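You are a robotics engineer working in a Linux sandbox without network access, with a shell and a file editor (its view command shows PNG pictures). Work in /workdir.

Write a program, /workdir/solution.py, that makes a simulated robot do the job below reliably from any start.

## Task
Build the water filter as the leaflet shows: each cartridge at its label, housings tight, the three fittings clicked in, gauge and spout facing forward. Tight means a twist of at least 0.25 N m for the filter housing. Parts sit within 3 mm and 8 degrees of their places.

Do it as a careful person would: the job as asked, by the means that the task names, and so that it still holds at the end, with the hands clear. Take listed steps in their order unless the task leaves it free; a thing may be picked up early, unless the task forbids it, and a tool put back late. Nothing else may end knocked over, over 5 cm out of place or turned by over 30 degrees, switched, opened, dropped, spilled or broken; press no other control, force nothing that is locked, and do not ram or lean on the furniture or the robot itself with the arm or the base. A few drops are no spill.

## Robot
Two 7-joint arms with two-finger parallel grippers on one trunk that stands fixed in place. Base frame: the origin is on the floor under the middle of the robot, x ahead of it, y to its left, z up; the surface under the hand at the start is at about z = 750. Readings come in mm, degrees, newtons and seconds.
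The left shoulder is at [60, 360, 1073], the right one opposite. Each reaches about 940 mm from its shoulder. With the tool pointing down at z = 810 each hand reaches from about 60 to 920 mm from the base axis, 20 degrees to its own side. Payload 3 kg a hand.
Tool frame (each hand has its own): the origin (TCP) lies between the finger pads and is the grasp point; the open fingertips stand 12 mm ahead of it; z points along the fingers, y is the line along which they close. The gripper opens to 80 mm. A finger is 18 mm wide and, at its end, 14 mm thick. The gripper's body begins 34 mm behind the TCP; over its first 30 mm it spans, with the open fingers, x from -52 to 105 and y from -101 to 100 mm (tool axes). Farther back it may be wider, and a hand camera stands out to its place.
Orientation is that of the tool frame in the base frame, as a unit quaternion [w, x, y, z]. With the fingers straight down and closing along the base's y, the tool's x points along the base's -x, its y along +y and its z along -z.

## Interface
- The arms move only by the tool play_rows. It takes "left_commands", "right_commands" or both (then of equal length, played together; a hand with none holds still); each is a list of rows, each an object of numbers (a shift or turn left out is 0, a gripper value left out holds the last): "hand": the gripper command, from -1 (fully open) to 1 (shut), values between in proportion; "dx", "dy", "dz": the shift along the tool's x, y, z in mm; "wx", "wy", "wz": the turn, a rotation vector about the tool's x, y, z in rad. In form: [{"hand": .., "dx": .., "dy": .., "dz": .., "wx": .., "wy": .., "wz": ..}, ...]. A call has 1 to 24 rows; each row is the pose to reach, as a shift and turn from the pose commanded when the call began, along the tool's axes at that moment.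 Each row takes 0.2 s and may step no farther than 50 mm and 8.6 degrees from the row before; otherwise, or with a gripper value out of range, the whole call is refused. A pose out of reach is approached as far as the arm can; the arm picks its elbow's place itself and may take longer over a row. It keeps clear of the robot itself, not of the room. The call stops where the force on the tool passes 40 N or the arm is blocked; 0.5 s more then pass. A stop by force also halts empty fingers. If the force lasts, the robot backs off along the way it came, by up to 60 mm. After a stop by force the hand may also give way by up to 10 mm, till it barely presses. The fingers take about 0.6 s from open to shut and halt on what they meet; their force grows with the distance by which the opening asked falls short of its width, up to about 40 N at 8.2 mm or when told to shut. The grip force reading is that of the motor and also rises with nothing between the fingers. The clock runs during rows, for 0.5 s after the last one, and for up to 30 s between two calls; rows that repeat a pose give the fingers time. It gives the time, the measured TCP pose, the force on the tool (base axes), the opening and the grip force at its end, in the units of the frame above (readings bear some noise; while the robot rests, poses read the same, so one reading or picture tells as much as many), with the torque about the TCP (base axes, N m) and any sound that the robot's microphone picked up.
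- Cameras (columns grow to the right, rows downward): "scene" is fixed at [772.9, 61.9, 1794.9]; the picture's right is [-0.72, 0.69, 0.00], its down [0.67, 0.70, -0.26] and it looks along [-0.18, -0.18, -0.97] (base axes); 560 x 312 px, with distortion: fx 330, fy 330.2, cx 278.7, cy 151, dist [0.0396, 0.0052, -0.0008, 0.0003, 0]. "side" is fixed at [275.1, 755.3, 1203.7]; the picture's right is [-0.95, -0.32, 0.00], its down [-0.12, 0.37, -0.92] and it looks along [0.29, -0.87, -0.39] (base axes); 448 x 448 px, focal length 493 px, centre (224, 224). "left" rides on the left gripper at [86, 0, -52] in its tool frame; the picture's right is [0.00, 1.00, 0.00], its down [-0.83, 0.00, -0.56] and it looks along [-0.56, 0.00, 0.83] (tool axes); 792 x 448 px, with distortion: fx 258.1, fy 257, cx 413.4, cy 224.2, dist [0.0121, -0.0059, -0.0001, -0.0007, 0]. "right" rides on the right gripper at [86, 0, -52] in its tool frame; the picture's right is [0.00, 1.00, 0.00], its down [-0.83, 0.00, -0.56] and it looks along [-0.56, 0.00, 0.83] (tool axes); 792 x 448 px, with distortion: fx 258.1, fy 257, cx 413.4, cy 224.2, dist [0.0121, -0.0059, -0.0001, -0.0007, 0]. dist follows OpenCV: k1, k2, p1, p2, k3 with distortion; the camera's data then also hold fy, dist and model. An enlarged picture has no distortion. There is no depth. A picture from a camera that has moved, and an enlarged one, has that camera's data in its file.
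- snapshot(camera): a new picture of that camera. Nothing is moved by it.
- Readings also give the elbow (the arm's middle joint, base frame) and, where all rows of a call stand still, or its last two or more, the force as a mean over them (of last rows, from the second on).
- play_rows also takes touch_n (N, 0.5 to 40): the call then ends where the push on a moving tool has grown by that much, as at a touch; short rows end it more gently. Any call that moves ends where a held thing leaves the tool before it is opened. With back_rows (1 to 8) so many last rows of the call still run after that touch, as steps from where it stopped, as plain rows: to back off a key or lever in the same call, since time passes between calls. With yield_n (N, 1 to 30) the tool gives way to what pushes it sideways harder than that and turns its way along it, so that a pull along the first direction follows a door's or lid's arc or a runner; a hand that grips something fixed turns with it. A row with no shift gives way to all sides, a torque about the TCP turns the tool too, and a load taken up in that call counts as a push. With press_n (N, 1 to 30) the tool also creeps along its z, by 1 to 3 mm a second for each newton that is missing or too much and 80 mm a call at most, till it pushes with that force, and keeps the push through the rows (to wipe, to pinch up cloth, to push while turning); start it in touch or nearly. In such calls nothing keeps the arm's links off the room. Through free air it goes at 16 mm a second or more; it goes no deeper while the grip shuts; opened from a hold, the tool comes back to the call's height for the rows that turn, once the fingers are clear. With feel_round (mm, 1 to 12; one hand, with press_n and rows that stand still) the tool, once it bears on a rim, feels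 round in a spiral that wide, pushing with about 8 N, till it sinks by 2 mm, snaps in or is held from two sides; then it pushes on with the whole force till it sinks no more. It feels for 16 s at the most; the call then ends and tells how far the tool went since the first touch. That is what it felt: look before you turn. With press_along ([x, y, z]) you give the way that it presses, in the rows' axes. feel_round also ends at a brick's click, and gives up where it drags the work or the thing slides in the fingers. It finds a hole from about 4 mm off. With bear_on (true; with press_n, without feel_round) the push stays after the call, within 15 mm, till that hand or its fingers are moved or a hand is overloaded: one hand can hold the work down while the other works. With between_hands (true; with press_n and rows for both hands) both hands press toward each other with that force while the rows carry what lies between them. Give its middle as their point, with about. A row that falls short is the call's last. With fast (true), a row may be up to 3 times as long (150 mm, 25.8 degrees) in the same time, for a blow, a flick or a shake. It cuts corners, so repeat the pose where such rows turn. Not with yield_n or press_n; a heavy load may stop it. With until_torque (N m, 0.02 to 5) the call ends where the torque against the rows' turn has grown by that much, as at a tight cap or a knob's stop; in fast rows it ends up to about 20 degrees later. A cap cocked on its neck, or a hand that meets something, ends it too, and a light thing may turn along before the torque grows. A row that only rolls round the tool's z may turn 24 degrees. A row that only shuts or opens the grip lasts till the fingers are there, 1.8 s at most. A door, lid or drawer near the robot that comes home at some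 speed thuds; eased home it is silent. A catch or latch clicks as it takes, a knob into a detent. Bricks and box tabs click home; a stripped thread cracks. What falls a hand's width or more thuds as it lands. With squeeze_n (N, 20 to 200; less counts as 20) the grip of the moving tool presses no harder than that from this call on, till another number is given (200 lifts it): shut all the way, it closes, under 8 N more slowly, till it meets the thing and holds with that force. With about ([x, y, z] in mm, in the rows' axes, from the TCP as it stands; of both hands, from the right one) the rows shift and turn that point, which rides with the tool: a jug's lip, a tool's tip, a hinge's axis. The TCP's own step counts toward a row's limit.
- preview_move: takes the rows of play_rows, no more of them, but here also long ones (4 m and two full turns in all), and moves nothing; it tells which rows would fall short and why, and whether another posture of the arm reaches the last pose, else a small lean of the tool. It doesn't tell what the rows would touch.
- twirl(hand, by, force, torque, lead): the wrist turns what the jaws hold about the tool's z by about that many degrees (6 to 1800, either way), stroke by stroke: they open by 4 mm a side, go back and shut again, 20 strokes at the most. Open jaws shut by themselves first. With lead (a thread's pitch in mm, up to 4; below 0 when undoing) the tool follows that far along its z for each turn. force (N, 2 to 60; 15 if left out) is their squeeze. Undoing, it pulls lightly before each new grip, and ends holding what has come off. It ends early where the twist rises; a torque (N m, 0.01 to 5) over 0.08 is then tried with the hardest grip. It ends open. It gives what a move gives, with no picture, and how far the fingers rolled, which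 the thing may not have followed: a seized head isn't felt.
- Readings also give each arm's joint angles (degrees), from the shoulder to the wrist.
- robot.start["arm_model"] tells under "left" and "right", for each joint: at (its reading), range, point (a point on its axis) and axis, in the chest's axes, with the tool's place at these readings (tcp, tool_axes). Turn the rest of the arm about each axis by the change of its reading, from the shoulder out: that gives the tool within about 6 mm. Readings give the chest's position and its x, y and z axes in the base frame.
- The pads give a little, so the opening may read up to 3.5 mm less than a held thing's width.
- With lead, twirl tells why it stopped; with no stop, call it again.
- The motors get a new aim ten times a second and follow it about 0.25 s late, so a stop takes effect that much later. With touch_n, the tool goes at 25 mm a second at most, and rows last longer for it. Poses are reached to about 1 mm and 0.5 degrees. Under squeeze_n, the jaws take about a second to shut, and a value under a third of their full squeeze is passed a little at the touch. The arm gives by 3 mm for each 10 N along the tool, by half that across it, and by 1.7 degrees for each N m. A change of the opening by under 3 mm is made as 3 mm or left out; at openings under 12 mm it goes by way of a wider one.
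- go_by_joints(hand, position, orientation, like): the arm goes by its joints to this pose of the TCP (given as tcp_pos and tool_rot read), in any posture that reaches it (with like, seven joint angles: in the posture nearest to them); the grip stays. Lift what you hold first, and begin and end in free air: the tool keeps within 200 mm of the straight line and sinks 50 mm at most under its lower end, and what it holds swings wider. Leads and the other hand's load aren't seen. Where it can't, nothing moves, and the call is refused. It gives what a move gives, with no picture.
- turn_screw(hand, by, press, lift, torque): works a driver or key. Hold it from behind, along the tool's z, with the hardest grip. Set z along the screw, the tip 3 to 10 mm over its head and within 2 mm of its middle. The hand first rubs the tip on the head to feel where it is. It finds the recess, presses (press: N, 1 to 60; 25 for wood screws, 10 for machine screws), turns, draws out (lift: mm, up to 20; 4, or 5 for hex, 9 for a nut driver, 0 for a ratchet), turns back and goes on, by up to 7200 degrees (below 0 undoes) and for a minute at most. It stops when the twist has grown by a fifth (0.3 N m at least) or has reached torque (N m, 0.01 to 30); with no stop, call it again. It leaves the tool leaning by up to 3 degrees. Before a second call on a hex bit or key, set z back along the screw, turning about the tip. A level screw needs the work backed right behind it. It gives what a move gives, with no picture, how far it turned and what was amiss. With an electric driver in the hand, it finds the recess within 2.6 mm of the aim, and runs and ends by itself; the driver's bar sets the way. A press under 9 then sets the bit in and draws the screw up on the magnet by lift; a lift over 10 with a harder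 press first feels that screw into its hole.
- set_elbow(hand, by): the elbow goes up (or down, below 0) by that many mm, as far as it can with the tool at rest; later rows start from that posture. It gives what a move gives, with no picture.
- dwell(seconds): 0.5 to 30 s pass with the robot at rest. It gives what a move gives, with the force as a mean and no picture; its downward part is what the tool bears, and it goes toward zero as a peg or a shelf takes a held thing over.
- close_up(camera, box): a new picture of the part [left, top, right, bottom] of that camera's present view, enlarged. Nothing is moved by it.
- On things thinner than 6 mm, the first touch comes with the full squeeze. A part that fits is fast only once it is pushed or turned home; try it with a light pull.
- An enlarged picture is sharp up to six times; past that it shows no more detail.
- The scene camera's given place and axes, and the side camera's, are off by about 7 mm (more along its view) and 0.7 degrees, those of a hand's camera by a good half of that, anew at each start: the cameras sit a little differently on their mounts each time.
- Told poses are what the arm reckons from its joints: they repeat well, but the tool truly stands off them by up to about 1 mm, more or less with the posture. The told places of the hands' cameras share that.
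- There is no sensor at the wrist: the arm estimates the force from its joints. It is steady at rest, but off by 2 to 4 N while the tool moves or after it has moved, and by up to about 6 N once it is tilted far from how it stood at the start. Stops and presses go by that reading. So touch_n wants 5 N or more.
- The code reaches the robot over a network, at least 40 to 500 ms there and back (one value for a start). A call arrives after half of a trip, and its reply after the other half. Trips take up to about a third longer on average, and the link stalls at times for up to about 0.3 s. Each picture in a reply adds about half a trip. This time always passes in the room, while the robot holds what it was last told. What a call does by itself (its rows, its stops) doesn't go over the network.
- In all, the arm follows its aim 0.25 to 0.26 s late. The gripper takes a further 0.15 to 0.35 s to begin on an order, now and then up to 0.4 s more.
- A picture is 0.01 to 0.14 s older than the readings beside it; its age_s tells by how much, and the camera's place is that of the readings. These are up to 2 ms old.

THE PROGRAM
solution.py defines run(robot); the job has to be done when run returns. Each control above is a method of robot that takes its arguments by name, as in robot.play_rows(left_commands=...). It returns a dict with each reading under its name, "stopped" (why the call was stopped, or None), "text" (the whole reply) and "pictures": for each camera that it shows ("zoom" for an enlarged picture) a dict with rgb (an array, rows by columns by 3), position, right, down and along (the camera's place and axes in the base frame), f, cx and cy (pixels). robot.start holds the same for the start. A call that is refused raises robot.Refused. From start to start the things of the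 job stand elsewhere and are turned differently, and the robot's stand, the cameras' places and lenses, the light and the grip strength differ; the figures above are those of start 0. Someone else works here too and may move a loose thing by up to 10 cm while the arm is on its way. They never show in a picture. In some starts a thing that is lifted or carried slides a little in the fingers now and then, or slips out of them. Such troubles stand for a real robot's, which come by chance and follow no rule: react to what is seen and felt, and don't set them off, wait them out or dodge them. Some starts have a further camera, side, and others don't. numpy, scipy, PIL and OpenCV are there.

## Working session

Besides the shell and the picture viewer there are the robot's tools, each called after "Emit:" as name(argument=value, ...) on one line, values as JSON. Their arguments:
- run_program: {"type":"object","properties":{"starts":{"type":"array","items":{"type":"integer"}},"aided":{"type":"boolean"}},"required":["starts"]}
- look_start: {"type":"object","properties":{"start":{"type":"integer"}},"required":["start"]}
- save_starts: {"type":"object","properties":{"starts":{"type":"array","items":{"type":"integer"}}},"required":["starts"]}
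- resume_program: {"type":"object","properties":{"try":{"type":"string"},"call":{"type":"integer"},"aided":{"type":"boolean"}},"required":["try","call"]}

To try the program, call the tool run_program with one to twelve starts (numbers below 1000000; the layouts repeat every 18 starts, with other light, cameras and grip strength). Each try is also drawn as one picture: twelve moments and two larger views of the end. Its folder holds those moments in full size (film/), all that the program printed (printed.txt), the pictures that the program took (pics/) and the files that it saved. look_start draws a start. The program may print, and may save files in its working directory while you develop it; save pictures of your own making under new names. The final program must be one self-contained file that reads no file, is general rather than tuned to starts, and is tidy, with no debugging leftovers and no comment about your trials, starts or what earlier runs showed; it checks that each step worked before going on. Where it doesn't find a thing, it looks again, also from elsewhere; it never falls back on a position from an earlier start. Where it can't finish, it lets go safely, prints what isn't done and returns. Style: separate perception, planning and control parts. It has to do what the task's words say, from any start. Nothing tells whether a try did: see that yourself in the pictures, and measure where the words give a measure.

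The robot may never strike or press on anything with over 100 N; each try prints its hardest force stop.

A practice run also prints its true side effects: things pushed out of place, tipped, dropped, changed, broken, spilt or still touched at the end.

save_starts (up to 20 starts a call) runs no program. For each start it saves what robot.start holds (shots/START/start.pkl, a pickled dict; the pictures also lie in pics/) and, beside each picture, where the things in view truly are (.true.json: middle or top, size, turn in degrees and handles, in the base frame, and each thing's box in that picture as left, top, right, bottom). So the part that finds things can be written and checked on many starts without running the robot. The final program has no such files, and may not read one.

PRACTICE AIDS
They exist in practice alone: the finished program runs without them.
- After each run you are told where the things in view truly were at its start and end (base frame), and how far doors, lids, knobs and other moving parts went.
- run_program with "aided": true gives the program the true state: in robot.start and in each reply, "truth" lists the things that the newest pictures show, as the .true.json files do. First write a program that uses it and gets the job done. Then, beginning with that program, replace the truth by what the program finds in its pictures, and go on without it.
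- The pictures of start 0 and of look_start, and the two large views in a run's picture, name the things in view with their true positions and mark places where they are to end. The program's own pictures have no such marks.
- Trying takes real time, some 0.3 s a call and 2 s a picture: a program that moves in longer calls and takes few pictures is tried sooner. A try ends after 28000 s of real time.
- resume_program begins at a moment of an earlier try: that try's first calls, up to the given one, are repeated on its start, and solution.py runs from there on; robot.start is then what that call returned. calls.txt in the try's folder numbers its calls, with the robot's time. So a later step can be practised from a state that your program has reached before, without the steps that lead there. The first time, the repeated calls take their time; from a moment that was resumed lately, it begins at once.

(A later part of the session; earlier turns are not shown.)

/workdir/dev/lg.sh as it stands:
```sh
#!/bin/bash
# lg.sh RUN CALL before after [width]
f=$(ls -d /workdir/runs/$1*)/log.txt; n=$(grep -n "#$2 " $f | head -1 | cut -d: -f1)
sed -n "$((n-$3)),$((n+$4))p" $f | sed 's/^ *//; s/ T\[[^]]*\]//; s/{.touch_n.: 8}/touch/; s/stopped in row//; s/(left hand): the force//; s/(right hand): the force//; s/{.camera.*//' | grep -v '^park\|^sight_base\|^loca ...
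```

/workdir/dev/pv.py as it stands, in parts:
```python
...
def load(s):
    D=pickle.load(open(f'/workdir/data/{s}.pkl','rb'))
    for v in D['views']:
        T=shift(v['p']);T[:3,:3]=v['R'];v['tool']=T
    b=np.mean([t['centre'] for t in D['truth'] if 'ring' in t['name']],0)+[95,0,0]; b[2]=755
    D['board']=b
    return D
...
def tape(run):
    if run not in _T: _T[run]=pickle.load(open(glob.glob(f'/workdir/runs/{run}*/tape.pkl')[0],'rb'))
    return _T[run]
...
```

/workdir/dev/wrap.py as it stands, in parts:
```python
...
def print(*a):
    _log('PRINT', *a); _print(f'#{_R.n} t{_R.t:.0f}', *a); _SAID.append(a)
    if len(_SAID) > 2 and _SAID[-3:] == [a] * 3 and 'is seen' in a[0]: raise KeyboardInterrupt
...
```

Emit:
resume_program(try="024_start63", call=235, aided=true)

```text
start 63: the program ran to its end; ended at 603 s after 70 calls; force stops 1, the hardest at 40 N; side effects: none; picture: runs/027_start63/film.png
truly, at the start (base frame, mm): sealing ring middle [545.0, 100.0, 765.0], turned -90.0 degrees; sediment cartridge middle [822.0, 248.0, 791.0], turned 177.0 degrees; end cap middle [566.0, 219.0, 761.0], turned 128.0 degrees; sealing ring middle [545.0, 15.0, 765.0], turned -90.0 degrees; carbon cartridge middle [680.0, 230.0, 793.0], turned -90.0 degrees; end cap middle [595.0, 315.0, 761.0], turned -90.0 degrees; sealing ring middle [545.0, -70.0, 765.0], turned -90.0 degrees; mineral cartridge middle [760.0, 310.0, 793.0], turned -90.0 degrees; end cap middle [489.0, 201.0, 761.0], turned -154.0 degrees; filter housing middle [750.0, -200.0, 802.0], turned -90.0 degrees; filter housing middle [750.0, -285.0, 802.0], turned -90.0 degrees; filter housing middle [670.0, -242.0, 802.0], turned -90.0 degrees; hose connector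 middle [548.0, -148.0, 763.0], turned 34.0 degrees; pressure gauge middle [480.0, 266.0, 763.0], turned 28.0 degrees; spout middle [542.0, -220.0, 815.0], turned -90.0 degrees; filter kit board middle [640.0, 15.0, 759.0], turned -90.0 degrees
truly, at the end (base frame, mm): sealing ring middle [708.0, 99.0, 783.0], turned -85.0 degrees; sediment cartridge middle [707.0, 100.0, 833.0], turned 149.0 degrees; end cap middle [566.0, 219.0, 761.0], turned 128.0 degrees; sealing ring middle [707.0, 15.0, 783.0], turned -82.0 degrees; carbon cartridge middle [707.0, 15.0, 833.0], turned -110.0 degrees; end cap middle [595.0, 315.0, 761.0], turned -90.0 degrees; sealing ring middle [707.0, -71.0, 783.0], turned -146.0 degrees; mineral cartridge middle [707.0, -71.0, 833.0], turned -17.0 degrees; end cap middle [489.0, 201.0, 761.0], turned -154.0 degrees; filter housing middle [750.0, -200.0, 802.0], turned -90.0 degrees; filter housing middle [750.0, -285.0, 802.0], turned -90.0 degrees; filter housing middle [670.0, -242.0, 802.0], turned -90.0 degrees; hose connector middle [548.0, -148.0, 763.0], turned 34.0 degrees; pressure gauge middle [480.0, 266.0, 763.0], turned 28.0 degrees; spout middle [543.0, -220.0, 815.0], turned -90.0 degrees; filter base middle [692.0, 15.0, 783.0], turned -90.0 degrees
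truly, parts that move: spray bottle trigger turns from 0 (shut) to 20 (open) degrees: -0 at the start, -0 to -0 on the way, -0 at the end; red hot water paddle turns from 0 (shut) to 20 (open) degrees: -0 at the start, -0 to -0 on the way, -0 at the end
#305 t602 dev stop
calls 305 pics 14 t 602 cpu 15
```

```bash
cd /workdir; bash dev/lg.sh 026 125 8 2 170; grep "carry_out" runs/026*/log.txt runs/027*/log.txt | cut -c25-230; grep -B7 -A3 "STOP.*40\|STOP.*passed" runs/027*/log.txt | grep -v touch_n | sed 's/^ *//' | cut -c1-200 | head -20;  grep -B2 -A2 "F\[[^]]*[ -\[][2-4][0-9]\." runs/027*/log.txt | sed 's/^ *//' | cut -c1-200 | head
```

```text
= [654.8 -76.6 800.7 z[0.087, -0.326, -0.941] yaw-80.9]
pick_up(right, Move(ring[655.5, -79.4, 792.7] z[-0.09, 0.33, 0.94] yaw12 s0.66 right cost12.8 slant0 w55.5 pick[654.8 -76.2 801.7 z[0.105, -0.32, -0.942] yaw-80.9] drop[6
#121 t234 r 1r dx0.47 dy-0.61 dz-0.10 wx-0.02  -> [652.6, -66.4, 879.4] F[0.4, 0.0, -0.1] w63.6 
#122 t238 r 20r dx-15.77 dy1.74 dz78.33 touch -> [655.1, -77.3, 800.6] F[-0.5, 0.6, 0.0] w63.6 
#123 t240 r 1r hand1.00  -> [655.1, -77.2, 800.7] F[-0.6, 0.6, -0.2] w55.6 
#124 t242 r 4r dx5.43 dy-0.66 dz-15.24 touch -> [656.1, -78.0, 816.2] F[-0.2, 0.2, -1.5] w55.6 
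set_down(right, [656.5 -83.8 796.4 z[-0.001, -0.001, 1.0] yaw49.8], Goal(ring y0 open 0))
sight_target(right, [656.5 -83.8 796.4 z[-0.001, -0.001, 1.0] yaw49.8], Goal(ring y0 open 0))
#125 t243 r 14r dx-0.03 dy-20.08 dz-25.98 wx-0.18 wy-0.30 wz0.86  -> [655.8, -78.1, 847.7] F[0.3, 1.0, -0.9] w0.0 STOP  3 (right hand): the held 
PRINT Setback: a part slipped out of the fingers.
make_safe()
:carry_out(Move(ring[655.7, -78.9, 793.7] z[-0.1, 0.32, 0.94] yaw1 s0.66 right cost12.8 slant0 w55.5 pick[654.8 -76.2 801.7 z[0.105, -0.32, -0.942] yaw-80.9] drop[656.5 -83.8 804.9 z[0.001, 0.001, -1.0] yaw
:carry_out(Move(ring[494.2, -169.7, 765.0] z[0.0, 0.0, 1.0] yaw2 s0.72 right cost1.1 slant0 w4.5 pick[484.6 -145.2 775.7 z[0.0, 0.0, -1.0] yaw-158.4] drop[647.6 -144.1 807.1 z[0.001, 0.002, -1.0] yaw-160.2]
:carry_out(Move(mineral[811.4, -47.4, 775.0] z[0.11, 0.99, 0.0] yaw84 s0.71 right cost29.7 slant90 w75.5 pick[808.3 -47.1 783.5 z[0.34, -0.038, -0.94] yaw-6.3] drop[514.5 -285.2 783.5 z[0.296, 0.171, -0.94]
:carry_out(Move(mineral[518.2, -283.2, 775.0] z[-0.5, 0.87, 0.0] yaw120 s1.00 right cost11.9 slant45 w39 pick[529.7 -303.0 775.0 z[-0.354, 0.612, -0.707] yaw120.0] drop[517.1 -283.7 816.0 z[0.0, 0.707, -0.7
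:carry_out(Move(mineral[508.9, -288.3, 775.1] z[-0.5, 0.87, -0.0] yaw-60 s1.00 right cost11.7 slant45 w39 pick[520.3 -308.1 775.2 z[-0.35, 0.612, -0.71] yaw119.8] drop[517.1 -283.7 816.0 z[0.0, 0.707, -0.70
:carry_out(Move(mineral[517.6, -283.3, 793.2] z[0.0, 0.0, 1.0] yaw90 s1.00 right cost2.4 slant0 w39 pick[517.6 -283.3 816.0 z[-0.0, 0.0, -1.0] yaw110.5] drop[708.6 -68.9 856.2 z[-0.003, 0.0, -1.0] yaw-140.0
```

```bash
cd /workdir; grep -n "STOP" runs/027*/log.txt | sed 's/  */ /g' | cut -c1-220; python - <<'E'
import pickle
T=pickle.load(open('/workdir/runs/027_start63/tape.pkl','rb'))
for i,(n,k,r) in enumerate(T['tape']):
    if isinstance(r,dict) and r.get('stopped'): print(i,r['stopped'])
T=pickle.load(open('/workdir/runs/026_start55/tape.pkl','rb'))
for i,(n,k,r) in enumerate(T['tape']):
    if isinstance(r,dict) and 'left the' in (r.get('stopped') or ''): print(i,r['text'][:900])
E
```

```text
37: #257 t522 r 11r dx11.81 dy0.06 dz31.37 {'touch_n': 8} -> [515.1, -284.0, 782.5] F[-1.4, 0.9, 3.1] T[-0.07, -0.05, -0.11] w75.8 STOP stopped in row 9 (right hand): the force
92: #282 t567 r 17r dx47.04 dy-0.02 dz46.50 {'touch_n': 8} -> [517.4, -282.6, 815.9] F[-1.6, -1.1, 1.8] T[-0.21, -0.12, 0.02] w39.2 STOP stopped in row 15 (right hand): the forc
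132: #300 t598 r 12r dx-0.18 dy-0.29 dz41.11 {'touch_n': 8} -> [708.5, -69.5, 854.8] F[-0.9, 0.1, 3.1] T[0.06, 0.0, 0.17] w38.9 STOP stopped in row 12 (right hand): the forc
18 stopped in row 9 (right hand): the force on the tool changed by as much as was asked; the commanded pose now lies on the row's line, as far along as the tool got
43 stopped in row 15 (right hand): the force on the tool changed by as much as was asked; the commanded pose now lies on the row's line, as far along as the tool got
61 stopped in row 12 (right hand): the force on the tool changed by as much as was asked; the commanded pose now lies on the row's line, as far along as the tool got
33 t: 243.1
left_tcp_pos: [432.2, 379.9, 1079.8]
left_tool_rot: [0.0, 0.0, 1.0, 0.001]
left_ft_force: [1.3, -1.4, -0.5]
left_ft_torque: [0.11, -0.11, 0.15]
left_grip_width: 79.9
left_grasp_force: 0.0
left_joint angles: [11.6, -32.5, -13.4, 148.1, -8.0, 63.9, 3.9]
left_elbow: [-35.9, 399.0, 1383.0]
right_tcp_pos: [655.8, -78.1, 847.7]
right_tool_rot: [0.096, 0.751, -0.638, 0.144]
right_ft_force: [0.3, 1.0, -0.9]
right_ft_torque: [-0.16, 0.1, -0.28]
right_grip_width: 0.0
right_grasp_force: 8.9
right_joint angles: [9.7, 41.1, 23.5, 95.3, -41.7, 58.8, -44.5]
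right_elbow: [314.9, -283.0, 1261.0]
right joints allow a turn about the tool's z of: [210.0, -170.0]
chest position: [-0.2, 0.1, 1073.0]
chest axes: [[1.0, 0.0, 0.0001], [0.0, 1.0, 0.0], [-0.0001, 0.0, 1.0]]
stopped in row 3 (right hand): the held thing left the tool; the commanded pose is now the measured one
```

```bash
cd /workdir; for d in runs/02[2-4]*; do grep -n "STOP" $d/log.txt | grep -v "touch_n\|until_t\|the held" | sed "s/  */ /g; s/^/$(basename $d | cut -c10-) /; s/ T\[[^]]*\]//" | cut -c1-170; done | head -20
```

```text
37 975: #447 t890 l 4r {'press_n': 10, 'feel_round': 4, 'press_along': [0.7489643280784609, -0.01057175491131529, 0.6625259793125658]} -> [472.7, 97.4, 800.8] F[-0.8, 0.7
37 1193: #550 t1106 l 4r {'press_n': 10, 'feel_round': 4, 'press_along': [0.7102668410673643, 0.0015560062240249084, 0.7039308157232629]} -> [621.0, 62.5, 816.8] F[-0.6, 
37 1229: #570 t1168 l 4r {'press_n': 10, 'feel_round': 4, 'press_along': [0.6440889934842131, -0.002583140463506939, 0.7649462045515615]} -> [622.5, 62.2, 817.0] F[-1.5, 
37 1321: #611 t1272 l 4r {'press_n': 10, 'feel_round': 4, 'press_along': [0.7003224274538231, 0.0017995950911045278, 0.7138243895123599]} -> [616.2, 60.1, 816.2] F[1.3, 1
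37 1338: #620 t1292 l 4r {'press_n': 10, 'feel_round': 4, 'press_along': [0.7063281356866355, 0.017303301006546923, 0.7076730604676984]} -> [617.0, 61.4, 816.2] F[-1.1, -
37 1464: #679 t1463 l 4r {'press_n': 10, 'feel_round': 4, 'press_along': [0.6475878789818602, 0.0018243940691189398, 0.7619885895353397]} -> [620.7, 64.1, 816.7] F[0.3, 0
37 1480: #687 t1484 l 4r {'press_n': 10, 'feel_round': 4, 'press_along': [0.6457822747648432, 0.012195060980304484, 0.7634242163353421]} -> [620.6, 65.2, 816.5] F[-1.6, 0
39 483: #201 t370 l 4r {'press_n': 10, 'feel_round': 4, 'press_along': [0.04118946474086659, -0.0013933729821580271, 0.9991503823279521]} -> [656.9, 63.8, 874.5] F[-1.5, 
39 534: #223 t409 l 4r {'press_n': 10, 'feel_round': 4, 'press_along': [0.05808208329125139, 0.0018719382260385421, 0.9983100557681598]} -> [658.3, 149.0, 874.6] F[-1.3, 
41 537: #225 t406 l 4r {'press_n': 10, 'feel_round': 4, 'press_along': [0.05960802504928679, 0.005890421367073621, 0.9982044811990386]} -> [757.3, 48.4, 874.7] F[0.4, 0.8
41 1099: #515 t1002 l 1r hand1.00 -> [661.5, 276.2, 769.4] F[1.7, 0.2, -0.5] w43.1 STOP stopped in row 1 (left hand): the force 
41 1178: #548 t1094 l 4r {'press_n': 10, 'feel_round': 4, 'press_along': [0.7631138576943763, -0.003742675093017067, 0.6462532263578694]} -> [581.2, 145.9, 806.2] F[-1.4,
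41 1193: #556 t1111 l 4r {'press_n': 10, 'feel_round': 4, 'press_along': [0.7363557072392904, -0.019570132469055757, 0.6763115275753236]} -> [579.6, 145.6, 805.3] F[-0.1,
41 1209: #565 t1124 l 4r {'press_n': 10, 'feel_round': 4, 'press_along': [0.7017854354276196, -0.03300192597990739, 0.7116235490083808]} -> [576.4, 143.5, 800.4] F[0.7, 0
41 1266: #588 t1167 l 4r {'press_n': 10, 'feel_round': 4, 'press_along': [0.38944761055238936, -0.005843994156005838, 0.9210300789699207]} -> [776.6, 111.2, 843.1] F[-0.4
41 1317: #615 t1226 l 4r {'press_n': 10, 'feel_round': 4, 'press_along': [0.7035128197445041, -0.0024650665707807162, 0.7106782928315306]} -> [715.2, 108.2, 817.7] F[0.6,
41 1333: #623 t1249 l 4r {'press_n': 10, 'feel_round': 4, 'press_along': [0.7010501278777493, 0.006119327894153065, 0.7130857396054944]} -> [715.3, 108.6, 817.9] F[2.4, 1
41 1350: #632 t1272 l 4r {'press_n': 10, 'feel_round': 4, 'press_along': [0.6926768570919879, -0.003040723692238706, 0.7212416555140125]} -> [718.2, 106.6, 819.6] F[3.4, 
41 1441: #673 t1370 l 4r {'press_n': 10, 'feel_round': 4, 'press_along': [0.6977009621717677, -0.006032688054258273, 0.7163637163197404]} -> [719.9, 112.3, 816.6] F[0.5, 
41 1457: #681 t1390 l 4r {'press_n': 10, 'feel_round': 4, 'press_along': [0.693385915470413, 0.008149430910413258, 0.7205203390627453]} -> [721.0, 112.9, 816.5] F[0.5, 0.
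```

```bash
cd /workdir; grep -n "STOP" runs/024_start63/log.txt | grep -v "touch_n\|until_t\|the held\|press_n" | sed "s/  */ /g" | cut -c1-200; for d in runs/02[34]*; do grep -n "STOP" $d/log.txt | grep -v "touch_n\|until_t\|the held\|press_n" | sed "s/  */ /g; s/^/$(basename $d | cut -c10-) /; s/ T\[[^]]*\]//" | cut -c1-150; done | head
```

```text
174: #70 t138 l 1r hand1.00 -> [530.9, -6.4, 775.2] F[0.2, 0.8, -1.2] T[-0.05, 0.11, -0.05] w5.5 STOP stopped in row 1 (left hand): the force 
63 174: #70 t138 l 1r hand1.00 -> [530.9, -6.4, 775.2] F[0.2, 0.8, -1.2] w5.5 STOP stopped in row 1 (left hand): the force 
```

```bash
cd /workdir/dev; timeout 400 python mock.py 1 0.0 0 4 2>&1 | tail -5; cd ..; python dev/build.py setbacks=6 tmax=2600
```

```text
The water filter is built.
0 t987 calls421 pics120 cpu62 [1090, 1090, 1090] 3
The water filter is built.
4 t1085 calls442 pics114 cpu35 [1090, 1090, 1090] 3
```

Emit:
run_program(starts=[66,67,68,69,70,71,82,83,84,85,87,89], aided=false)

```text
start 66: the program ran to its end; ended at 1504 s after 678 calls; force stops 0; side effects: none; picture: runs/028_start66/film.png
truly, at the start (base frame, mm): sealing ring middle [595.0, 150.0, 765.0], turned -90.0 degrees; sediment cartridge middle [905.0, 286.0, 788.0], turned 30.0 degrees; end cap middle [732.0, 370.0, 761.0], turned 0.0 degrees; sealing ring middle [595.0, 65.0, 765.0], turned -90.0 degrees; carbon cartridge middle [742.0, 294.0, 793.0], turned 118.0 degrees; end cap middle [645.0, 365.0, 761.0], turned -90.0 degrees; sealing ring middle [595.0, -20.0, 765.0], turned -90.0 degrees; mineral cartridge middle [810.0, 360.0, 793.0], turned -90.0 degrees; end cap middle [645.0, 280.0, 761.0], turned -90.0 degrees; filter housing middle [800.0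, -150.0, 802.0], turned -90.0 degrees; filter housing middle [800.0, -235.0, 802.0], turned -90.0 degrees; filter housing middle [709.0, -213.0, 783.0], turned 145.0 degrees; hose connector middle [662.0, 221.0, 763.0], turned -48.0 degrees; pressure gauge middle [565.0, 320.0, 787.0], turned -90.0 degrees; spout middle [592.0, -170.0, 815.0], turned -90.0 degrees; old toothbrush middle [780.0, -410.0, 758.0], turned -86.0 degrees
truly, at the end (base frame, mm): sealing ring middle [757.0, 151.0, 783.0], turned -87.0 degrees; sediment cartridge middle [757.0, 151.0, 833.0], turned -29.0 degrees; end cap middle [757.0, -18.0, 868.0], turned -80.0 degrees; sealing ring middle [757.0, 66.0, 783.0], turned -79.0 degrees; carbon cartridge middle [756.0, 66.0, 833.0], turned 76.0 degrees; end cap middle [756.0, 152.0, 868.0], turned -120.0 degrees; sealing ring middle [757.0, -19.0, 783.0], turned -58.0 degrees; mineral cartridge middle [757.0, -18.0, 833.0], turned -117.0 degrees; end cap middle [756.0, 67.0, 868.0], turned -79.0 degrees; filter housing middle [757.0, 66.0, 833.0], turned -98.0 degrees; filter housing middle [757.0, 151.0, 833.0], turned -117.0 degrees; filter housing middle [757.0, -19.0, 833.0], turned -73.0 degrees; hose connector middle [723.0, 206.0, 805.0], turned 153.0 degrees; pressure gauge middle [777.0, 206.0, 813.0], turned -90.0 degrees; spout middle [594.0, -148.0, 762.0], turned 141.0 degrees; leaflet middle [970.0, -175.0, 883.0], turned -90.0 degrees
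truly, parts that move: red hot water paddle turns from 0 (shut) to 20 (open) degrees: -0 at the start, -0 to -0 on the way, -0 at the end; spray bottle trigger turns from 0 (shut) to 20 (open) degrees: -0 at the start, -0 to -0 on the way, -0 at the end
#124 t258 Setback: the fingers met something beside the mineral.
#170 t367 Setback: a part slipped out of the fingers.
#583 t1242 Setback: a part slipped out of the fingers.
#640 t1371 Setback: a part slipped out of the fingers.
#654 t1396 Setback: no spout is seen where a hand can take it.
#666 t1450 Setback: no spout is seen where a hand can take it.
#678 t1504 Setback: no spout is seen where a hand can take it.
#678 t1504 dev stop
calls 678 pics 143 t 1504 cpu 399

start 67: the program ran to its end; ended at 950 s after 584 calls; force stops 0; side effects: none; picture: runs/028_start67/film.png
truly, at the start (base frame, mm): sealing ring middle [495.0, 150.0, 765.0], turned -90.0 degrees; sediment cartridge middle [770.0, 275.0, 792.0], turned -78.0 degrees; end cap middle [604.0, 362.0, 761.0], turned 0.0 degrees; sealing ring middle [495.0, 65.0, 765.0], turned -90.0 degrees; carbon cartridge middle [598.0, 274.0, 793.0], turned -113.0 degrees; end cap middle [545.0, 365.0, 761.0], turned -90.0 degrees; sealing ring middle [495.0, -20.0, 765.0], turned -90.0 degrees; mineral cartridge middle [727.0, 368.0, 793.0], turned -66.0 degrees; end cap middle [528.0, 296.0, 761.0], turned 5.0 degrees; filter housing middle [700.0, -150.0, 802.0], turned -90.0 degrees; filter housing middle [715.0, -218.0, 783.0], turned -179.0 degrees; filter housing middle [620.0, -192.0, 802.0], turned -90.0 degrees; hose connector middle [436.0, 219.0, 763.0], turned -45.0 degrees; pressure gauge middle [465.0, 320.0, 787.0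], turned -90.0 degrees; spout middle [492.0, -170.0, 815.0], turned -90.0 degrees; filter kit board middle [590.0, 65.0, 759.0], turned -90.0 degrees
truly, at the end (base frame, mm): sealing ring middle [657.0, -21.0, 783.0], turned -106.0 degrees; sediment cartridge middle [656.0, 150.0, 833.0], turned -105.0 degrees; end cap middle [657.0, -21.0, 868.0], turned -39.0 degrees; sealing ring middle [657.0, 150.0, 783.0], turned -75.0 degrees; carbon cartridge middle [656.0, 64.0, 833.0], turned -143.0 degrees; end cap middle [656.0, 64.0, 868.0], turned 160.0 degrees; sealing ring middle [656.0, 64.0, 783.0], turned -91.0 degrees; mineral cartridge middle [656.0, -21.0, 833.0], turned -95.0 degrees; end cap middle [657.0, 149.0, 868.0], turned -35.0 degrees; filter housing middle [657.0, 149.0, 833.0], turned 151.0 degrees; filter housing middle [656.0, -21.0, 833.0], turned 113.0 degrees; filter housing middle [656.0, 64.0, 833.0], turned -70.0 degrees; hose connector middle [622.0, 204.0, 805.0], turned 99.0 degrees; pressure gauge middle [677.0, 204.0, 813.0], turned -90.0 degrees; spout middle [596.0, -76.0, 842.0], turned -90.0 degrees; spray bottle trigger middle [680.0, -558.0, 975.0], turned to -0.0 degrees (shut 0.0, open 20.0)
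truly, parts that move: spray bottle trigger turns from 0 (shut) to 20 (open) degrees: -0 at the start, -0 to -0 on the way, -0 at the end; red hot water paddle turns from 0 (shut) to 20 (open) degrees: -0 at the start, -0 to -0 on the way, -0 at the end; blue cold water paddle turns from 0 (shut) to 20 (open) degrees: -0 at the start, -0 to -0 on the way, -0 at the end
#378 t593 Setback: the housing is not where it was.
#584 t950 The water filter is built.
calls 584 pics 112 t 950 cpu 105

start 68: the program ran to its end; ended at 1056 s after 572 calls; force stops 0; side effects: none; picture: runs/028_start68/film.png
truly, at the start (base frame, mm): sealing ring middle [495.0, 100.0, 765.0], turned -90.0 degrees; sediment cartridge middle [877.0, 142.0, 788.0], turned -54.0 degrees; end cap middle [625.0, 310.0, 761.0], turned -90.0 degrees; sealing ring middle [495.0, 15.0, 765.0], turned -90.0 degrees; carbon cartridge middle [630.0, 230.0, 793.0], turned -90.0 degrees; end cap middle [545.0, 315.0, 761.0], turned -90.0 degrees; sealing ring middle [495.0, -70.0, 765.0], turned -90.0 degrees; mineral cartridge middle [710.0, 310.0, 793.0], turned -90.0 degrees; end cap middle [545.0, 230.0, 761.0], turned -90.0 degrees; filter housing middle [700.0, -200.0, 802.0], turned -90.0 degrees; filter housing middle [731.0, -281.0, 783.0], turned -118.0 degrees; filter housing middle [620.0, -242.0, 802.0], turned -90.0 degrees; hose connector middle [503.0, 157.0, 763.0], turned 51.0 degrees; pressure gauge middle [472.0, 301.0, 763.0], turned 54.0 degrees; spout middle [492.0, -220.0, 815.0], turned -90.0 degrees; old toothbrush middle [680.0, -460.0, 758.0], turned -86.0 degrees
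truly, at the end (base frame, mm): sealing ring middle [659.0, -71.0, 783.0], turned -29.0 degrees; sediment cartridge middle [659.0, 99.0, 833.0], turned -124.0 degrees; end cap middle [659.0, -70.0, 868.0], turned -130.0 degrees; sealing ring middle [660.0, 99.0, 783.0], turned -77.0 degrees; carbon cartridge middle [659.0, 15.0, 833.0], turned -120.0 degrees; end cap middle [660.0, 100.0, 868.0], turned -140.0 degrees; sealing ring middle [659.0, 15.0, 783.0], turned -94.0 degrees; mineral cartridge middle [658.0, -70.0, 833.0], turned -130.0 degrees; end cap middle [659.0, 15.0, 868.0], turned -91.0 degrees; filter housing middle [659.0, 100.0, 833.0], turned -28.0 degrees; filter housing middle [659.0, -70.0, 833.0], turned -50.0 degrees; filter housing middle [659.0, 15.0, 833.0], turned -68.0 degrees; hose connector middle [625.0, 155.0, 805.0], turned 121.0 degrees; pressure gauge middle [679.0, 155.0, 813.0], turned -90.0 degrees; spout middle [598.0, -125.0, 842.0], turned -90.0 degrees; spray bottle trigger middle [680.0, -608.0, 975.0], turned to -0.0 degrees (shut 0.0, open 20.0)
truly, parts that move: spray bottle trigger turns from 0 (shut) to 20 (open) degrees: -0 at the start, -0 to -0 on the way, -0 at the end; red hot water paddle turns from 0 (shut) to 20 (open) degrees: -0 at the start, -0 to -0 on the way, -0 at the end; blue cold water paddle turns from 0 (shut) to 20 (open) degrees: -0 at the start, -0 to -0 on the way, -0 at the end
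#572 t1056 The water filter is built.
calls 572 pics 112 t 1056 cpu 88

start 69: the program ran to its end; ended at 1339 s after 655 calls; force stops 0; side effects: none; picture: runs/028_start69/film.png
truly, at the start (base frame, mm): sealing ring middle [495.0, 50.0, 765.0], turned -90.0 degrees; sediment cartridge middle [779.0, 230.0, 790.0], turned -123.0 degrees; end cap middle [625.0, 260.0, 761.0], turned -90.0 degrees; sealing ring middle [495.0, -35.0, 765.0], turned -90.0 degrees; carbon cartridge middle [630.0, 180.0, 793.0], turned -90.0 degrees; end cap middle [545.0, 265.0, 761.0], turned -90.0 degrees; sealing ring middle [495.0, -120.0, 765.0], turned -90.0 degrees; mineral cartridge middle [692.0, 264.0, 793.0], turned -72.0 degrees; end cap middle [474.0, 188.0, 761.0], turned -2.0 degrees; filter housing middle [723.0, -266.0, 783.0], turned -163.0 degrees; filter housing middle [699.0, -366.0, 783.0], turned 180.0 degrees; filter housing middle [620.0, -292.0, 802.0], turned -90.0 degrees; hose connector middle [443.0, -158.0, 763.0], turned 30.0 degrees; pressure gauge middle [465.0, 264.0, 763.0], turned 16.0 degrees; spout middle [492.0, -270.0, 815.0], turned -90.0 degrees; filter base middle [641.0, -35.0, 783.0], turned -90.0 degrees
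truly, at the end (base frame, mm): sealing ring middle [658.0, 50.0, 783.0], turned -82.0 degrees; sediment cartridge middle [658.0, 51.0, 833.0], turned -153.0 degrees; end cap middle [657.0, -119.0, 868.0], turned -120.0 degrees; sealing ring middle [659.0, -35.0, 783.0], turned -99.0 degrees; carbon cartridge middle [658.0, -35.0, 833.0], turned -102.0 degrees; end cap middle [657.0, -34.0, 868.0], turned -130.0 degrees; sealing ring middle [658.0, -120.0, 783.0], turned -100.0 degrees; mineral cartridge middle [658.0, -119.0, 833.0], turned -102.0 degrees; end cap middle [658.0, 51.0, 868.0], turned 8.0 degrees; filter housing middle [658.0, -120.0, 833.0], turned -60.0 degrees; filter housing middle [658.0, -35.0, 833.0], turned -68.0 degrees; filter housing middle [658.0, 50.0, 833.0], turned -70.0 degrees; hose connector middle [625.0, 106.0, 805.0], turned 111.0 degrees; pressure gauge middle [679.0, 105.0, 813.0], turned -90.0 degrees; spout middle [597.0, -175.0, 842.0], turned -90.0 degrees; spray bottle trigger middle [680.0, -658.0, 975.0], turned to -0.0 degrees (shut 0.0, open 20.0)
truly, parts that move: red hot water paddle turns from 0 (shut) to 20 (open) degrees: -0 at the start, -0 to -0 on the way, -0 at the end; spray bottle trigger turns from 0 (shut) to 20 (open) degrees: -0 at the start, -0 to -0 on the way, -0 at the end
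#146 t273 Setback: a part slipped out of the fingers.
#573 t1170 Setback: the left arm fell short of its aim.
#655 t1339 The water filter is built.
calls 655 pics 129 t 1339 cpu 146

start 70: the program ran to its end; ended at 1088 s after 611 calls; force stops 1, the hardest at 40 N; side effects: none; picture: runs/028_start70/film.png
truly, at the start (base frame, mm): sealing ring middle [495.0, 200.0, 765.0], turned -90.0 degrees; sediment cartridge middle [754.0, 239.0, 793.0], turned -148.0 degrees; end cap middle [647.0, 420.0, 761.0], turned -64.0 degrees; sealing ring middle [495.0, 115.0, 765.0], turned -90.0 degrees; carbon cartridge middle [630.0, 330.0, 793.0], turned -90.0 degrees; end cap middle [529.0, 406.0, 761.0], turned -42.0 degrees; sealing ring middle [495.0, 30.0, 765.0], turned -90.0 degrees; mineral cartridge middle [710.0, 410.0, 793.0], turned -90.0 degrees; end cap middle [530.0, 299.0, 761.0], turned 150.0 degrees; filter housing middle [700.0, -100.0, 802.0], turned -90.0 degrees; filter housing middle [727.0, -219.0, 782.0], turned -89.0 degrees; filter housing middle [620.0, -142.0, 802.0], turned -90.0 degrees; hose connector middle [438.0, 282.0, 763.0], turned 85.0 degrees; pressure gauge middle [456.0, 423.0, 763.0], turned 160.0 degrees; spout middle [492.0, -120.0, 815.0], turned -90.0 degrees; leaflet middle [870.0, -125.0, 883.0], turned -90.0 degrees
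truly, at the end (base frame, mm): sealing ring middle [657.0, 29.0, 783.0], turned -99.0 degrees; sediment cartridge middle [658.0, 199.0, 833.0], turned -178.0 degrees; end cap middle [657.0, 30.0, 868.0], turned -109.0 degrees; sealing ring middle [659.0, 114.0, 783.0], turned -86.0 degrees; carbon cartridge middle [658.0, 115.0, 833.0], turned -130.0 degrees; end cap middle [658.0, 199.0, 868.0], turned -101.0 degrees; sealing ring middle [659.0, 200.0, 783.0], turned -70.0 degrees; mineral cartridge middle [658.0, 29.0, 833.0], turned -120.0 degrees; end cap middle [658.0, 114.0, 868.0], turned 109.0 degrees; filter housing middle [658.0, 115.0, 833.0], turned -102.0 degrees; filter housing middle [658.0, 30.0, 833.0], turned -78.0 degrees; filter housing middle [658.0, 200.0, 833.0], turned -171.0 degrees; hose connector middle [625.0, 255.0, 805.0], turned 122.0 degrees; pressure gauge middle [679.0, 254.0, 813.0], turned -90.0 degrees; spout middle [597.0, -25.0, 842.0], turned -90.0 degrees; spray bottle trigger middle [680.0, -508.0, 975.0], turned to -0.0 degrees (shut 0.0, open 20.0)
truly, parts that move: spray bottle trigger turns from 0 (shut) to 20 (open) degrees: -0 at the start, -0 to -0 on the way, -0 at the end; red hot water paddle turns from 0 (shut) to 20 (open) degrees: -0 at the start, -0 to -0 on the way, -0 at the end; blue cold water paddle turns from 0 (shut) to 20 (open) degrees: -0 at the start, -0 to -0 on the way, -0 at the end
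#611 t1088 The water filter is built.
calls 611 pics 114 t 1088 cpu 88

start 71: the program ran to its end; ended at 876 s after 506 calls; force stops 0; side effects: none; picture: runs/028_start71/film.png
truly, at the start (base frame, mm): sealing ring middle [495.0, 150.0, 765.0], turned -90.0 degrees; sediment cartridge middle [854.0, 179.0, 788.0], turned 159.0 degrees; end cap middle [625.0, 343.0, 761.0], turned -118.0 degrees; sealing ring middle [495.0, 65.0, 765.0], turned -90.0 degrees; carbon cartridge middle [630.0, 280.0, 793.0], turned -90.0 degrees; end cap middle [545.0, 365.0, 761.0], turned -90.0 degrees; sealing ring middle [495.0, -20.0, 765.0], turned -90.0 degrees; mineral cartridge middle [710.0, 360.0, 793.0], turned -90.0 degrees; end cap middle [545.0, 280.0, 761.0], turned -90.0 degrees; filter housing middle [700.0, -150.0, 802.0], turned -90.0 degrees; filter housing middle [700.0, -235.0, 802.0], turned -90.0 degrees; filter housing middle [620.0, -192.0, 802.0], turned -90.0 degrees; hose connector middle [494.0, 371.0, 763.0], turned 62.0 degrees; pressure gauge middle [447.0, 305.0, 763.0], turned 1.0 degrees; spout middle [492.0, -170.0, 815.0], turned -90.0 degrees; leaflet middle [870.0, -175.0, 883.0], turned -90.0 degrees
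truly, at the end (base frame, mm): sealing ring middle [658.0, -21.0, 783.0], turned -98.0 degrees; sediment cartridge middle [657.0, 149.0, 833.0], turned 109.0 degrees; end cap middle [657.0, -20.0, 868.0], turned -158.0 degrees; sealing ring middle [658.0, 150.0, 783.0], turned -81.0 degrees; carbon cartridge middle [657.0, 64.0, 833.0], turned -120.0 degrees; end cap middle [657.0, 149.0, 868.0], turned -139.0 degrees; sealing ring middle [657.0, 64.0, 783.0], turned -80.0 degrees; mineral cartridge middle [657.0, -21.0, 833.0], turned -120.0 degrees; end cap middle [657.0, 64.0, 868.0], turned -80.0 degrees; filter housing middle [657.0, 65.0, 833.0], turned -98.0 degrees; filter housing middle [657.0, 150.0, 833.0], turned -158.0 degrees; filter housing middle [657.0, -20.0, 833.0], turned -69.0 degrees; hose connector middle [623.0, 205.0, 805.0], turned 100.0 degrees; pressure gauge middle [677.0, 205.0, 813.0], turned -90.0 degrees; spout middle [597.0, -76.0, 842.0], turned -87.0 degrees; spray bottle trigger middle [680.0, -558.0, 975.0], turned to -0.0 degrees (shut 0.0, open 20.0)
truly, parts that move: spray bottle trigger turns from 0 (shut) to 20 (open) degrees: -0 at the start, -0 to -0 on the way, -0 at the end; red hot water paddle turns from 0 (shut) to 20 (open) degrees: -0 at the start, -0 to -0 on the way, -0 at the end; blue cold water paddle turns from 0 (shut) to 20 (open) degrees: -0 at the start, -0 to -0 on the way, -0 at the end
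#506 t876 The water filter is built.
calls 506 pics 102 t 876 cpu 64

start 82: the program ran to its end; ended at 945 s after 590 calls; force stops 0; side effects: none; picture: runs/028_start82/film.png
truly, at the start (base frame, mm): sealing ring middle [595.0, 50.0, 765.0], turned -90.0 degrees; sediment cartridge middle [872.0, 114.0, 791.0], turned -90.0 degrees; end cap middle [759.0, 264.0, 761.0], turned 24.0 degrees; sealing ring middle [595.0, -35.0, 765.0], turned -90.0 degrees; carbon cartridge middle [720.0, 198.0, 793.0], turned -2.0 degrees; end cap middle [639.0, 246.0, 761.0], turned 13.0 degrees; sealing ring middle [595.0, -120.0, 765.0], turned -90.0 degrees; mineral cartridge middle [826.0, 263.0, 793.0], turned 172.0 degrees; end cap middle [536.0, 183.0, 761.0], turned -1.0 degrees; filter housing middle [800.0, -250.0, 802.0], turned -90.0 degrees; filter housing middle [800.0, -335.0, 802.0], turned -90.0 degrees; filter housing middle [713.0, -308.0, 783.0], turned -133.0 degrees; hose connector middle [544.0, -10.0, 763.0], turned -49.0 degrees; pressure gauge middle [559.0, 257.0, 763.0], turned -141.0 degrees; spout middle [592.0, -270.0, 815.0], turned -90.0 degrees; filter kit board middle [690.0, -35.0, 759.0], turned -90.0 degrees
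truly, at the end (base frame, mm): sealing ring middle [757.0, 49.0, 783.0], turned -77.0 degrees; sediment cartridge middle [757.0, 49.0, 833.0], turned -131.0 degrees; end cap middle [756.0, -36.0, 868.0], turned -16.0 degrees; sealing ring middle [757.0, -35.0, 783.0], turned -117.0 degrees; carbon cartridge middle [756.0, -36.0, 833.0], turned 7.0 degrees; end cap middle [757.0, 49.0, 868.0], turned -28.0 degrees; sealing ring middle [757.0, -121.0, 783.0], turned -99.0 degrees; mineral cartridge middle [756.0, -121.0, 833.0], turned -148.0 degrees; end cap middle [755.0, -121.0, 868.0], turned -42.0 degrees; filter housing middle [757.0, 50.0, 833.0], turned -99.0 degrees; filter housing middle [757.0, -35.0, 833.0], turned -49.0 degrees; filter housing middle [756.0, -120.0, 833.0], turned -70.0 degrees; hose connector middle [723.0, 105.0, 805.0], turned 131.0 degrees; pressure gauge middle [777.0, 104.0, 813.0], turned -90.0 degrees; spout middle [696.0, -175.0, 842.0], turned -90.0 degrees
truly, parts that move: red hot water paddle turns from 0 (shut) to 20 (open) degrees: -0 at the start, -0 to -0 on the way, -0 at the end
#590 t945 The water filter is built.
calls 590 pics 112 t 945 cpu 87

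start 83: the program ran to its end; ended at 1064 s after 585 calls; force stops 0; side effects: none; picture: runs/028_start83/film.png
truly, at the start (base frame, mm): sealing ring middle [495.0, 100.0, 765.0], turned -90.0 degrees; sediment cartridge middle [776.0, 194.0, 791.0], turned 78.0 degrees; end cap middle [625.0, 310.0, 761.0], turned -90.0 degrees; sealing ring middle [495.0, 15.0, 765.0], turned -90.0 degrees; carbon cartridge middle [630.0, 230.0, 793.0], turned -90.0 degrees; end cap middle [547.0, 299.0, 761.0], turned 132.0 degrees; sealing ring middle [495.0, -70.0, 765.0], turned -90.0 degrees; mineral cartridge middle [710.0, 310.0, 793.0], turned -90.0 degrees; end cap middle [545.0, 230.0, 761.0], turned -90.0 degrees; filter housing middle [700.0, -200.0, 802.0], turned -90.0 degrees; filter housing middle [727.0, -319.0, 782.0], turned -1.0 degrees; filter housing middle [559.0, -277.0, 783.0], turned -91.0 degrees; hose connector middle [541.0, 170.0, 763.0], turned 101.0 degrees; pressure gauge middle [465.0, 270.0, 787.0], turned -90.0 degrees; spout middle [492.0, -220.0, 815.0], turned -90.0 degrees; filter kit board middle [590.0, 15.0, 759.0], turned -90.0 degrees
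truly, at the end (base frame, mm): sealing ring middle [657.0, -70.0, 783.0], turned -68.0 degrees; sediment cartridge middle [657.0, 99.0, 833.0], turned 48.0 degrees; end cap middle [657.0, -71.0, 868.0], turned -130.0 degrees; sealing ring middle [658.0, 99.0, 783.0], turned -80.0 degrees; carbon cartridge middle [657.0, 14.0, 833.0], turned -120.0 degrees; end cap middle [656.0, 99.0, 868.0], turned 102.0 degrees; sealing ring middle [657.0, 15.0, 783.0], turned -97.0 degrees; mineral cartridge middle [657.0, -70.0, 833.0], turned -130.0 degrees; end cap middle [656.0, 14.0, 868.0], turned -80.0 degrees; filter housing middle [657.0, 100.0, 833.0], turned -29.0 degrees; filter housing middle [657.0, -70.0, 833.0], turned -71.0 degrees; filter housing middle [657.0, 15.0, 833.0], turned -80.0 degrees; hose connector middle [623.0, 155.0, 805.0], turned 161.0 degrees; pressure gauge middle [677.0, 154.0, 813.0], turned -89.0 degrees; spout middle [597.0, -125.0, 842.0], turned -90.0 degrees; spray bottle trigger middle [680.0, -608.0, 975.0], turned to -0.0 degrees (shut 0.0, open 20.0)
truly, parts that move: spray bottle trigger turns from 0 (shut) to 20 (open) degrees: -0 at the start, -0 to -0 on the way, -0 at the end; red hot water paddle turns from 0 (shut) to 20 (open) degrees: -0 at the start, -0 to -0 on the way, -0 at the end
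#585 t1064 The water filter is built.
calls 585 pics 111 t 1064 cpu 84

start 84: the program ran to its end; ended at 935 s after 547 calls; force stops 0; side effects: none; picture: runs/028_start84/film.png
truly, at the start (base frame, mm): sealing ring middle [595.0, 150.0, 765.0], turned -90.0 degrees; sediment cartridge middle [905.0, 286.0, 788.0], turned 30.0 degrees; end cap middle [732.0, 370.0, 761.0], turned 0.0 degrees; sealing ring middle [595.0, 65.0, 765.0], turned -90.0 degrees; carbon cartridge middle [742.0, 294.0, 793.0], turned 118.0 degrees; end cap middle [645.0, 365.0, 761.0], turned -90.0 degrees; sealing ring middle [595.0, -20.0, 765.0], turned -90.0 degrees; mineral cartridge middle [810.0, 360.0, 793.0], turned -90.0 degrees; end cap middle [645.0, 280.0, 761.0], turned -90.0 degrees; filter housing middle [800.0, -150.0, 802.0], turned -90.0 degrees; filter housing middle [800.0, -235.0, 802.0], turned -90.0 degrees; filter housing middle [709.0, -213.0, 783.0], turned 145.0 degrees; hose connector middle [662.0, 221.0, 763.0], turned -48.0 degrees; pressure gauge middle [565.0, 320.0, 787.0], turned -90.0 degrees; spout middle [592.0, -170.0, 815.0], turned -90.0 degrees; filter kit board middle [690.0, 65.0, 759.0], turned -90.0 degrees
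truly, at the end (base frame, mm): sealing ring middle [758.0, 149.0, 783.0], turned -92.0 degrees; sediment cartridge middle [757.0, 149.0, 833.0], turned -30.0 degrees; end cap middle [757.0, -22.0, 868.0], turned 0.0 degrees; sealing ring middle [758.0, 64.0, 783.0], turned -75.0 degrees; carbon cartridge middle [758.0, 64.0, 833.0], turned 88.0 degrees; end cap middle [757.0, 149.0, 868.0], turned -120.0 degrees; sealing ring middle [758.0, -21.0, 783.0], turned -142.0 degrees; mineral cartridge middle [757.0, -21.0, 833.0], turned -120.0 degrees; end cap middle [757.0, 64.0, 868.0], turned -80.0 degrees; filter housing middle [757.0, 64.0, 833.0], turned -109.0 degrees; filter housing middle [758.0, 149.0, 833.0], turned -117.0 degrees; filter housing middle [757.0, -21.0, 833.0], turned -45.0 degrees; hose connector middle [662.0, 220.0, 763.0], turned -48.0 degrees; pressure gauge middle [778.0, 204.0, 813.0], turned -90.0 degrees; spout middle [593.0, -170.0, 815.0], turned -90.0 degrees; leaflet middle [970.0, -175.0, 883.0], turned -90.0 degrees
truly, parts that move: red hot water paddle turns from 0 (shut) to 20 (open) degrees: -0 at the start, -0 to -0 on the way, -0 at the end; spray bottle trigger turns from 0 (shut) to 20 (open) degrees: -0 at the start, -0 to -0 on the way, -0 at the end
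#522 t880 Setback: no connector is seen where a hand can take it.
#535 t899 Setback: no connector is seen where a hand can take it.
#547 t935 Setback: no connector is seen where a hand can take it.
#547 t935 dev stop
calls 547 pics 109 t 935 cpu 98

start 85: the program ran to its end; ended at 845 s after 530 calls; force stops 0; side effects: none; picture: runs/028_start85/film.png
truly, at the start (base frame, mm): sealing ring middle [495.0, 150.0, 765.0], turned -90.0 degrees; sediment cartridge middle [770.0, 275.0, 792.0], turned -78.0 degrees; end cap middle [604.0, 362.0, 761.0], turned 0.0 degrees; sealing ring middle [495.0, 65.0, 765.0], turned -90.0 degrees; carbon cartridge middle [598.0, 274.0, 793.0], turned -113.0 degrees; end cap middle [545.0, 365.0, 761.0], turned -90.0 degrees; sealing ring middle [495.0, -20.0, 765.0], turned -90.0 degrees; mineral cartridge middle [727.0, 368.0, 793.0], turned -66.0 degrees; end cap middle [528.0, 296.0, 761.0], turned 5.0 degrees; filter housing middle [700.0, -150.0, 802.0], turned -90.0 degrees; filter housing middle [715.0, -218.0, 783.0], turned -179.0 degrees; filter housing middle [620.0, -192.0, 802.0], turned -90.0 degrees; hose connector middle [436.0, 219.0, 763.0], turned -45.0 degrees; pressure gauge middle [465.0, 320.0, 787.0], turned -90.0 degrees; spout middle [492.0, -170.0, 815.0], turned -90.0 degrees; filter kit board middle [590.0, 65.0, 759.0], turned -90.0 degrees
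truly, at the end (base frame, mm): sealing ring middle [656.0, -20.0, 783.0], turned -112.0 degrees; sediment cartridge middle [656.0, 149.0, 833.0], turned -106.0 degrees; end cap middle [656.0, -20.0, 868.0], turned -41.0 degrees; sealing ring middle [656.0, 150.0, 783.0], turned -72.0 degrees; carbon cartridge middle [655.0, 65.0, 833.0], turned -143.0 degrees; end cap middle [655.0, 65.0, 868.0], turned 150.0 degrees; sealing ring middle [656.0, 64.0, 783.0], turned -81.0 degrees; mineral cartridge middle [656.0, -20.0, 833.0], turned -95.0 degrees; end cap middle [655.0, 149.0, 868.0], turned -35.0 degrees; filter housing middle [656.0, 150.0, 833.0], turned -119.0 degrees; filter housing middle [656.0, -20.0, 833.0], turned -40.0 degrees; filter housing middle [656.0, 65.0, 833.0], turned -69.0 degrees; hose connector middle [621.0, 205.0, 805.0], turned 99.0 degrees; pressure gauge middle [676.0, 205.0, 813.0], turned -90.0 degrees; spout middle [596.0, -76.0, 842.0], turned -89.0 degrees; spray bottle trigger middle [680.0, -558.0, 975.0], turned to -0.0 degrees (shut 0.0, open 20.0)
truly, parts that move: spray bottle trigger turns from 0 (shut) to 20 (open) degrees: -0 at the start, -0 to -0 on the way, -0 at the end; red hot water paddle turns from 0 (shut) to 20 (open) degrees: -0 at the start, -0 to -0 on the way, -0 at the end; blue cold water paddle turns from 0 (shut) to 20 (open) degrees: -0 at the start, -0 to -0 on the way, -0 at the end
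#530 t845 The water filter is built.
calls 530 pics 102 t 845 cpu 64

start 87: the program ran to its end; ended at 1492 s after 732 calls; force stops 0; side effects: none; picture: runs/028_start87/film.png
truly, at the start (base frame, mm): sealing ring middle [495.0, 50.0, 765.0], turned -90.0 degrees; sediment cartridge middle [779.0, 230.0, 790.0], turned -123.0 degrees; end cap middle [625.0, 260.0, 761.0], turned -90.0 degrees; sealing ring middle [495.0, -35.0, 765.0], turned -90.0 degrees; carbon cartridge middle [630.0, 180.0, 793.0], turned -90.0 degrees; end cap middle [545.0, 265.0, 761.0], turned -90.0 degrees; sealing ring middle [495.0, -120.0, 765.0], turned -90.0 degrees; mineral cartridge middle [692.0, 264.0, 793.0], turned -72.0 degrees; end cap middle [474.0, 188.0, 761.0], turned -2.0 degrees; filter housing middle [723.0, -266.0, 783.0], turned -163.0 degrees; filter housing middle [699.0, -366.0, 783.0], turned 180.0 degrees; filter housing middle [620.0, -292.0, 802.0], turned -90.0 degrees; hose connector middle [443.0, -158.0, 763.0], turned 30.0 degrees; pressure gauge middle [465.0, 264.0, 763.0], turned 16.0 degrees; spout middle [492.0, -270.0, 815.0], turned -90.0 degrees; filter kit board middle [590.0, -35.0, 759.0], turned -90.0 degrees
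truly, at the end (base frame, mm): sealing ring middle [658.0, 51.0, 783.0], turned -87.0 degrees; sediment cartridge middle [658.0, 51.0, 833.0], turned -151.0 degrees; end cap middle [657.0, -119.0, 868.0], turned -120.0 degrees; sealing ring middle [657.0, -34.0, 783.0], turned -100.0 degrees; carbon cartridge middle [657.0, -34.0, 833.0], turned -110.0 degrees; end cap middle [657.0, -34.0, 868.0], turned -120.0 degrees; sealing ring middle [658.0, -119.0, 783.0], turned -99.0 degrees; mineral cartridge middle [657.0, -120.0, 833.0], turned -102.0 degrees; end cap middle [657.0, 51.0, 868.0], turned 28.0 degrees; filter housing middle [657.0, -119.0, 833.0], turned -61.0 degrees; filter housing middle [658.0, -34.0, 833.0], turned -69.0 degrees; filter housing middle [658.0, 51.0, 833.0], turned -70.0 degrees; hose connector middle [624.0, 106.0, 805.0], turned 111.0 degrees; pressure gauge middle [678.0, 106.0, 813.0], turned -90.0 degrees; spout middle [597.0, -174.0, 842.0], turned -90.0 degrees; spray bottle trigger middle [680.0, -658.0, 975.0], turned to -0.0 degrees (shut 0.0, open 20.0)
truly, parts that move: red hot water paddle turns from 0 (shut) to 20 (open) degrees: -0 at the start, -0 to -0 on the way, -0 at the end; spray bottle trigger turns from 0 (shut) to 20 (open) degrees: -0 at the start, -0 to -0 on the way, -0 at the end
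#570 t1157 Setback: the left arm fell short of its aim.
#684 t1376 Setback: the spout does not go into its place.
#732 t1492 The water filter is built.
calls 732 pics 142 t 1492 cpu 201

start 89: the program ran to its end; ended at 1075 s after 564 calls; force stops 0; side effects: none; picture: runs/028_start89/film.png
truly, at the start (base frame, mm): sealing ring middle [495.0, 150.0, 765.0], turned -90.0 degrees; sediment cartridge middle [854.0, 179.0, 788.0], turned 159.0 degrees; end cap middle [625.0, 343.0, 761.0], turned -118.0 degrees; sealing ring middle [495.0, 65.0, 765.0], turned -90.0 degrees; carbon cartridge middle [630.0, 280.0, 793.0], turned -90.0 degrees; end cap middle [545.0, 365.0, 761.0], turned -90.0 degrees; sealing ring middle [495.0, -20.0, 765.0], turned -90.0 degrees; mineral cartridge middle [710.0, 360.0, 793.0], turned -90.0 degrees; end cap middle [545.0, 280.0, 761.0], turned -90.0 degrees; filter housing middle [700.0, -150.0, 802.0], turned -90.0 degrees; filter housing middle [700.0, -235.0, 802.0], turned -90.0 degrees; filter housing middle [620.0, -192.0, 802.0], turned -90.0 degrees; hose connector middle [494.0, 371.0, 763.0], turned 62.0 degrees; pressure gauge middle [447.0, 305.0, 763.0], turned 1.0 degrees; spout middle [493.0, -170.0, 815.0], turned -90.0 degrees; leaflet middle [870.0, -175.0, 883.0], turned -90.0 degrees
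truly, at the end (base frame, mm): sealing ring middle [658.0, -22.0, 783.0], turned -99.0 degrees; sediment cartridge middle [658.0, 149.0, 833.0], turned 119.0 degrees; end cap middle [658.0, -22.0, 868.0], turned -157.0 degrees; sealing ring middle [658.0, 148.0, 783.0], turned -77.0 degrees; carbon cartridge middle [657.0, 64.0, 833.0], turned -120.0 degrees; end cap middle [658.0, 149.0, 868.0], turned -130.0 degrees; sealing ring middle [658.0, 63.0, 783.0], turned -78.0 degrees; mineral cartridge middle [658.0, -22.0, 833.0], turned -120.0 degrees; end cap middle [657.0, 63.0, 868.0], turned -80.0 degrees; filter housing middle [658.0, 64.0, 833.0], turned -38.0 degrees; filter housing middle [658.0, 149.0, 833.0], turned -158.0 degrees; filter housing middle [657.0, -21.0, 833.0], turned -68.0 degrees; hose connector middle [624.0, 204.0, 805.0], turned 103.0 degrees; pressure gauge middle [678.0, 204.0, 813.0], turned -90.0 degrees; spout middle [597.0, -76.0, 842.0], turned -90.0 degrees; spray bottle trigger middle [681.0, -557.0, 975.0], turned to -0.0 degrees (shut 0.0, open 20.0)
truly, parts that move: spray bottle trigger turns from 0 (shut) to 20 (open) degrees: -0 at the start, -0 to -0 on the way, -0 at the end; red hot water paddle turns from 0 (shut) to 20 (open) degrees: -0 at the start, -0 to -0 on the way, -0 at the end; blue cold water paddle turns from 0 (shut) to 20 (open) degrees: -0 at the start, -0 to -0 on the way, -0 at the end
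#159 t280 Setback: the fingers did not close on the sediment.
#564 t1075 The water filter is built.
calls 564 pics 111 t 1075 cpu 86
```

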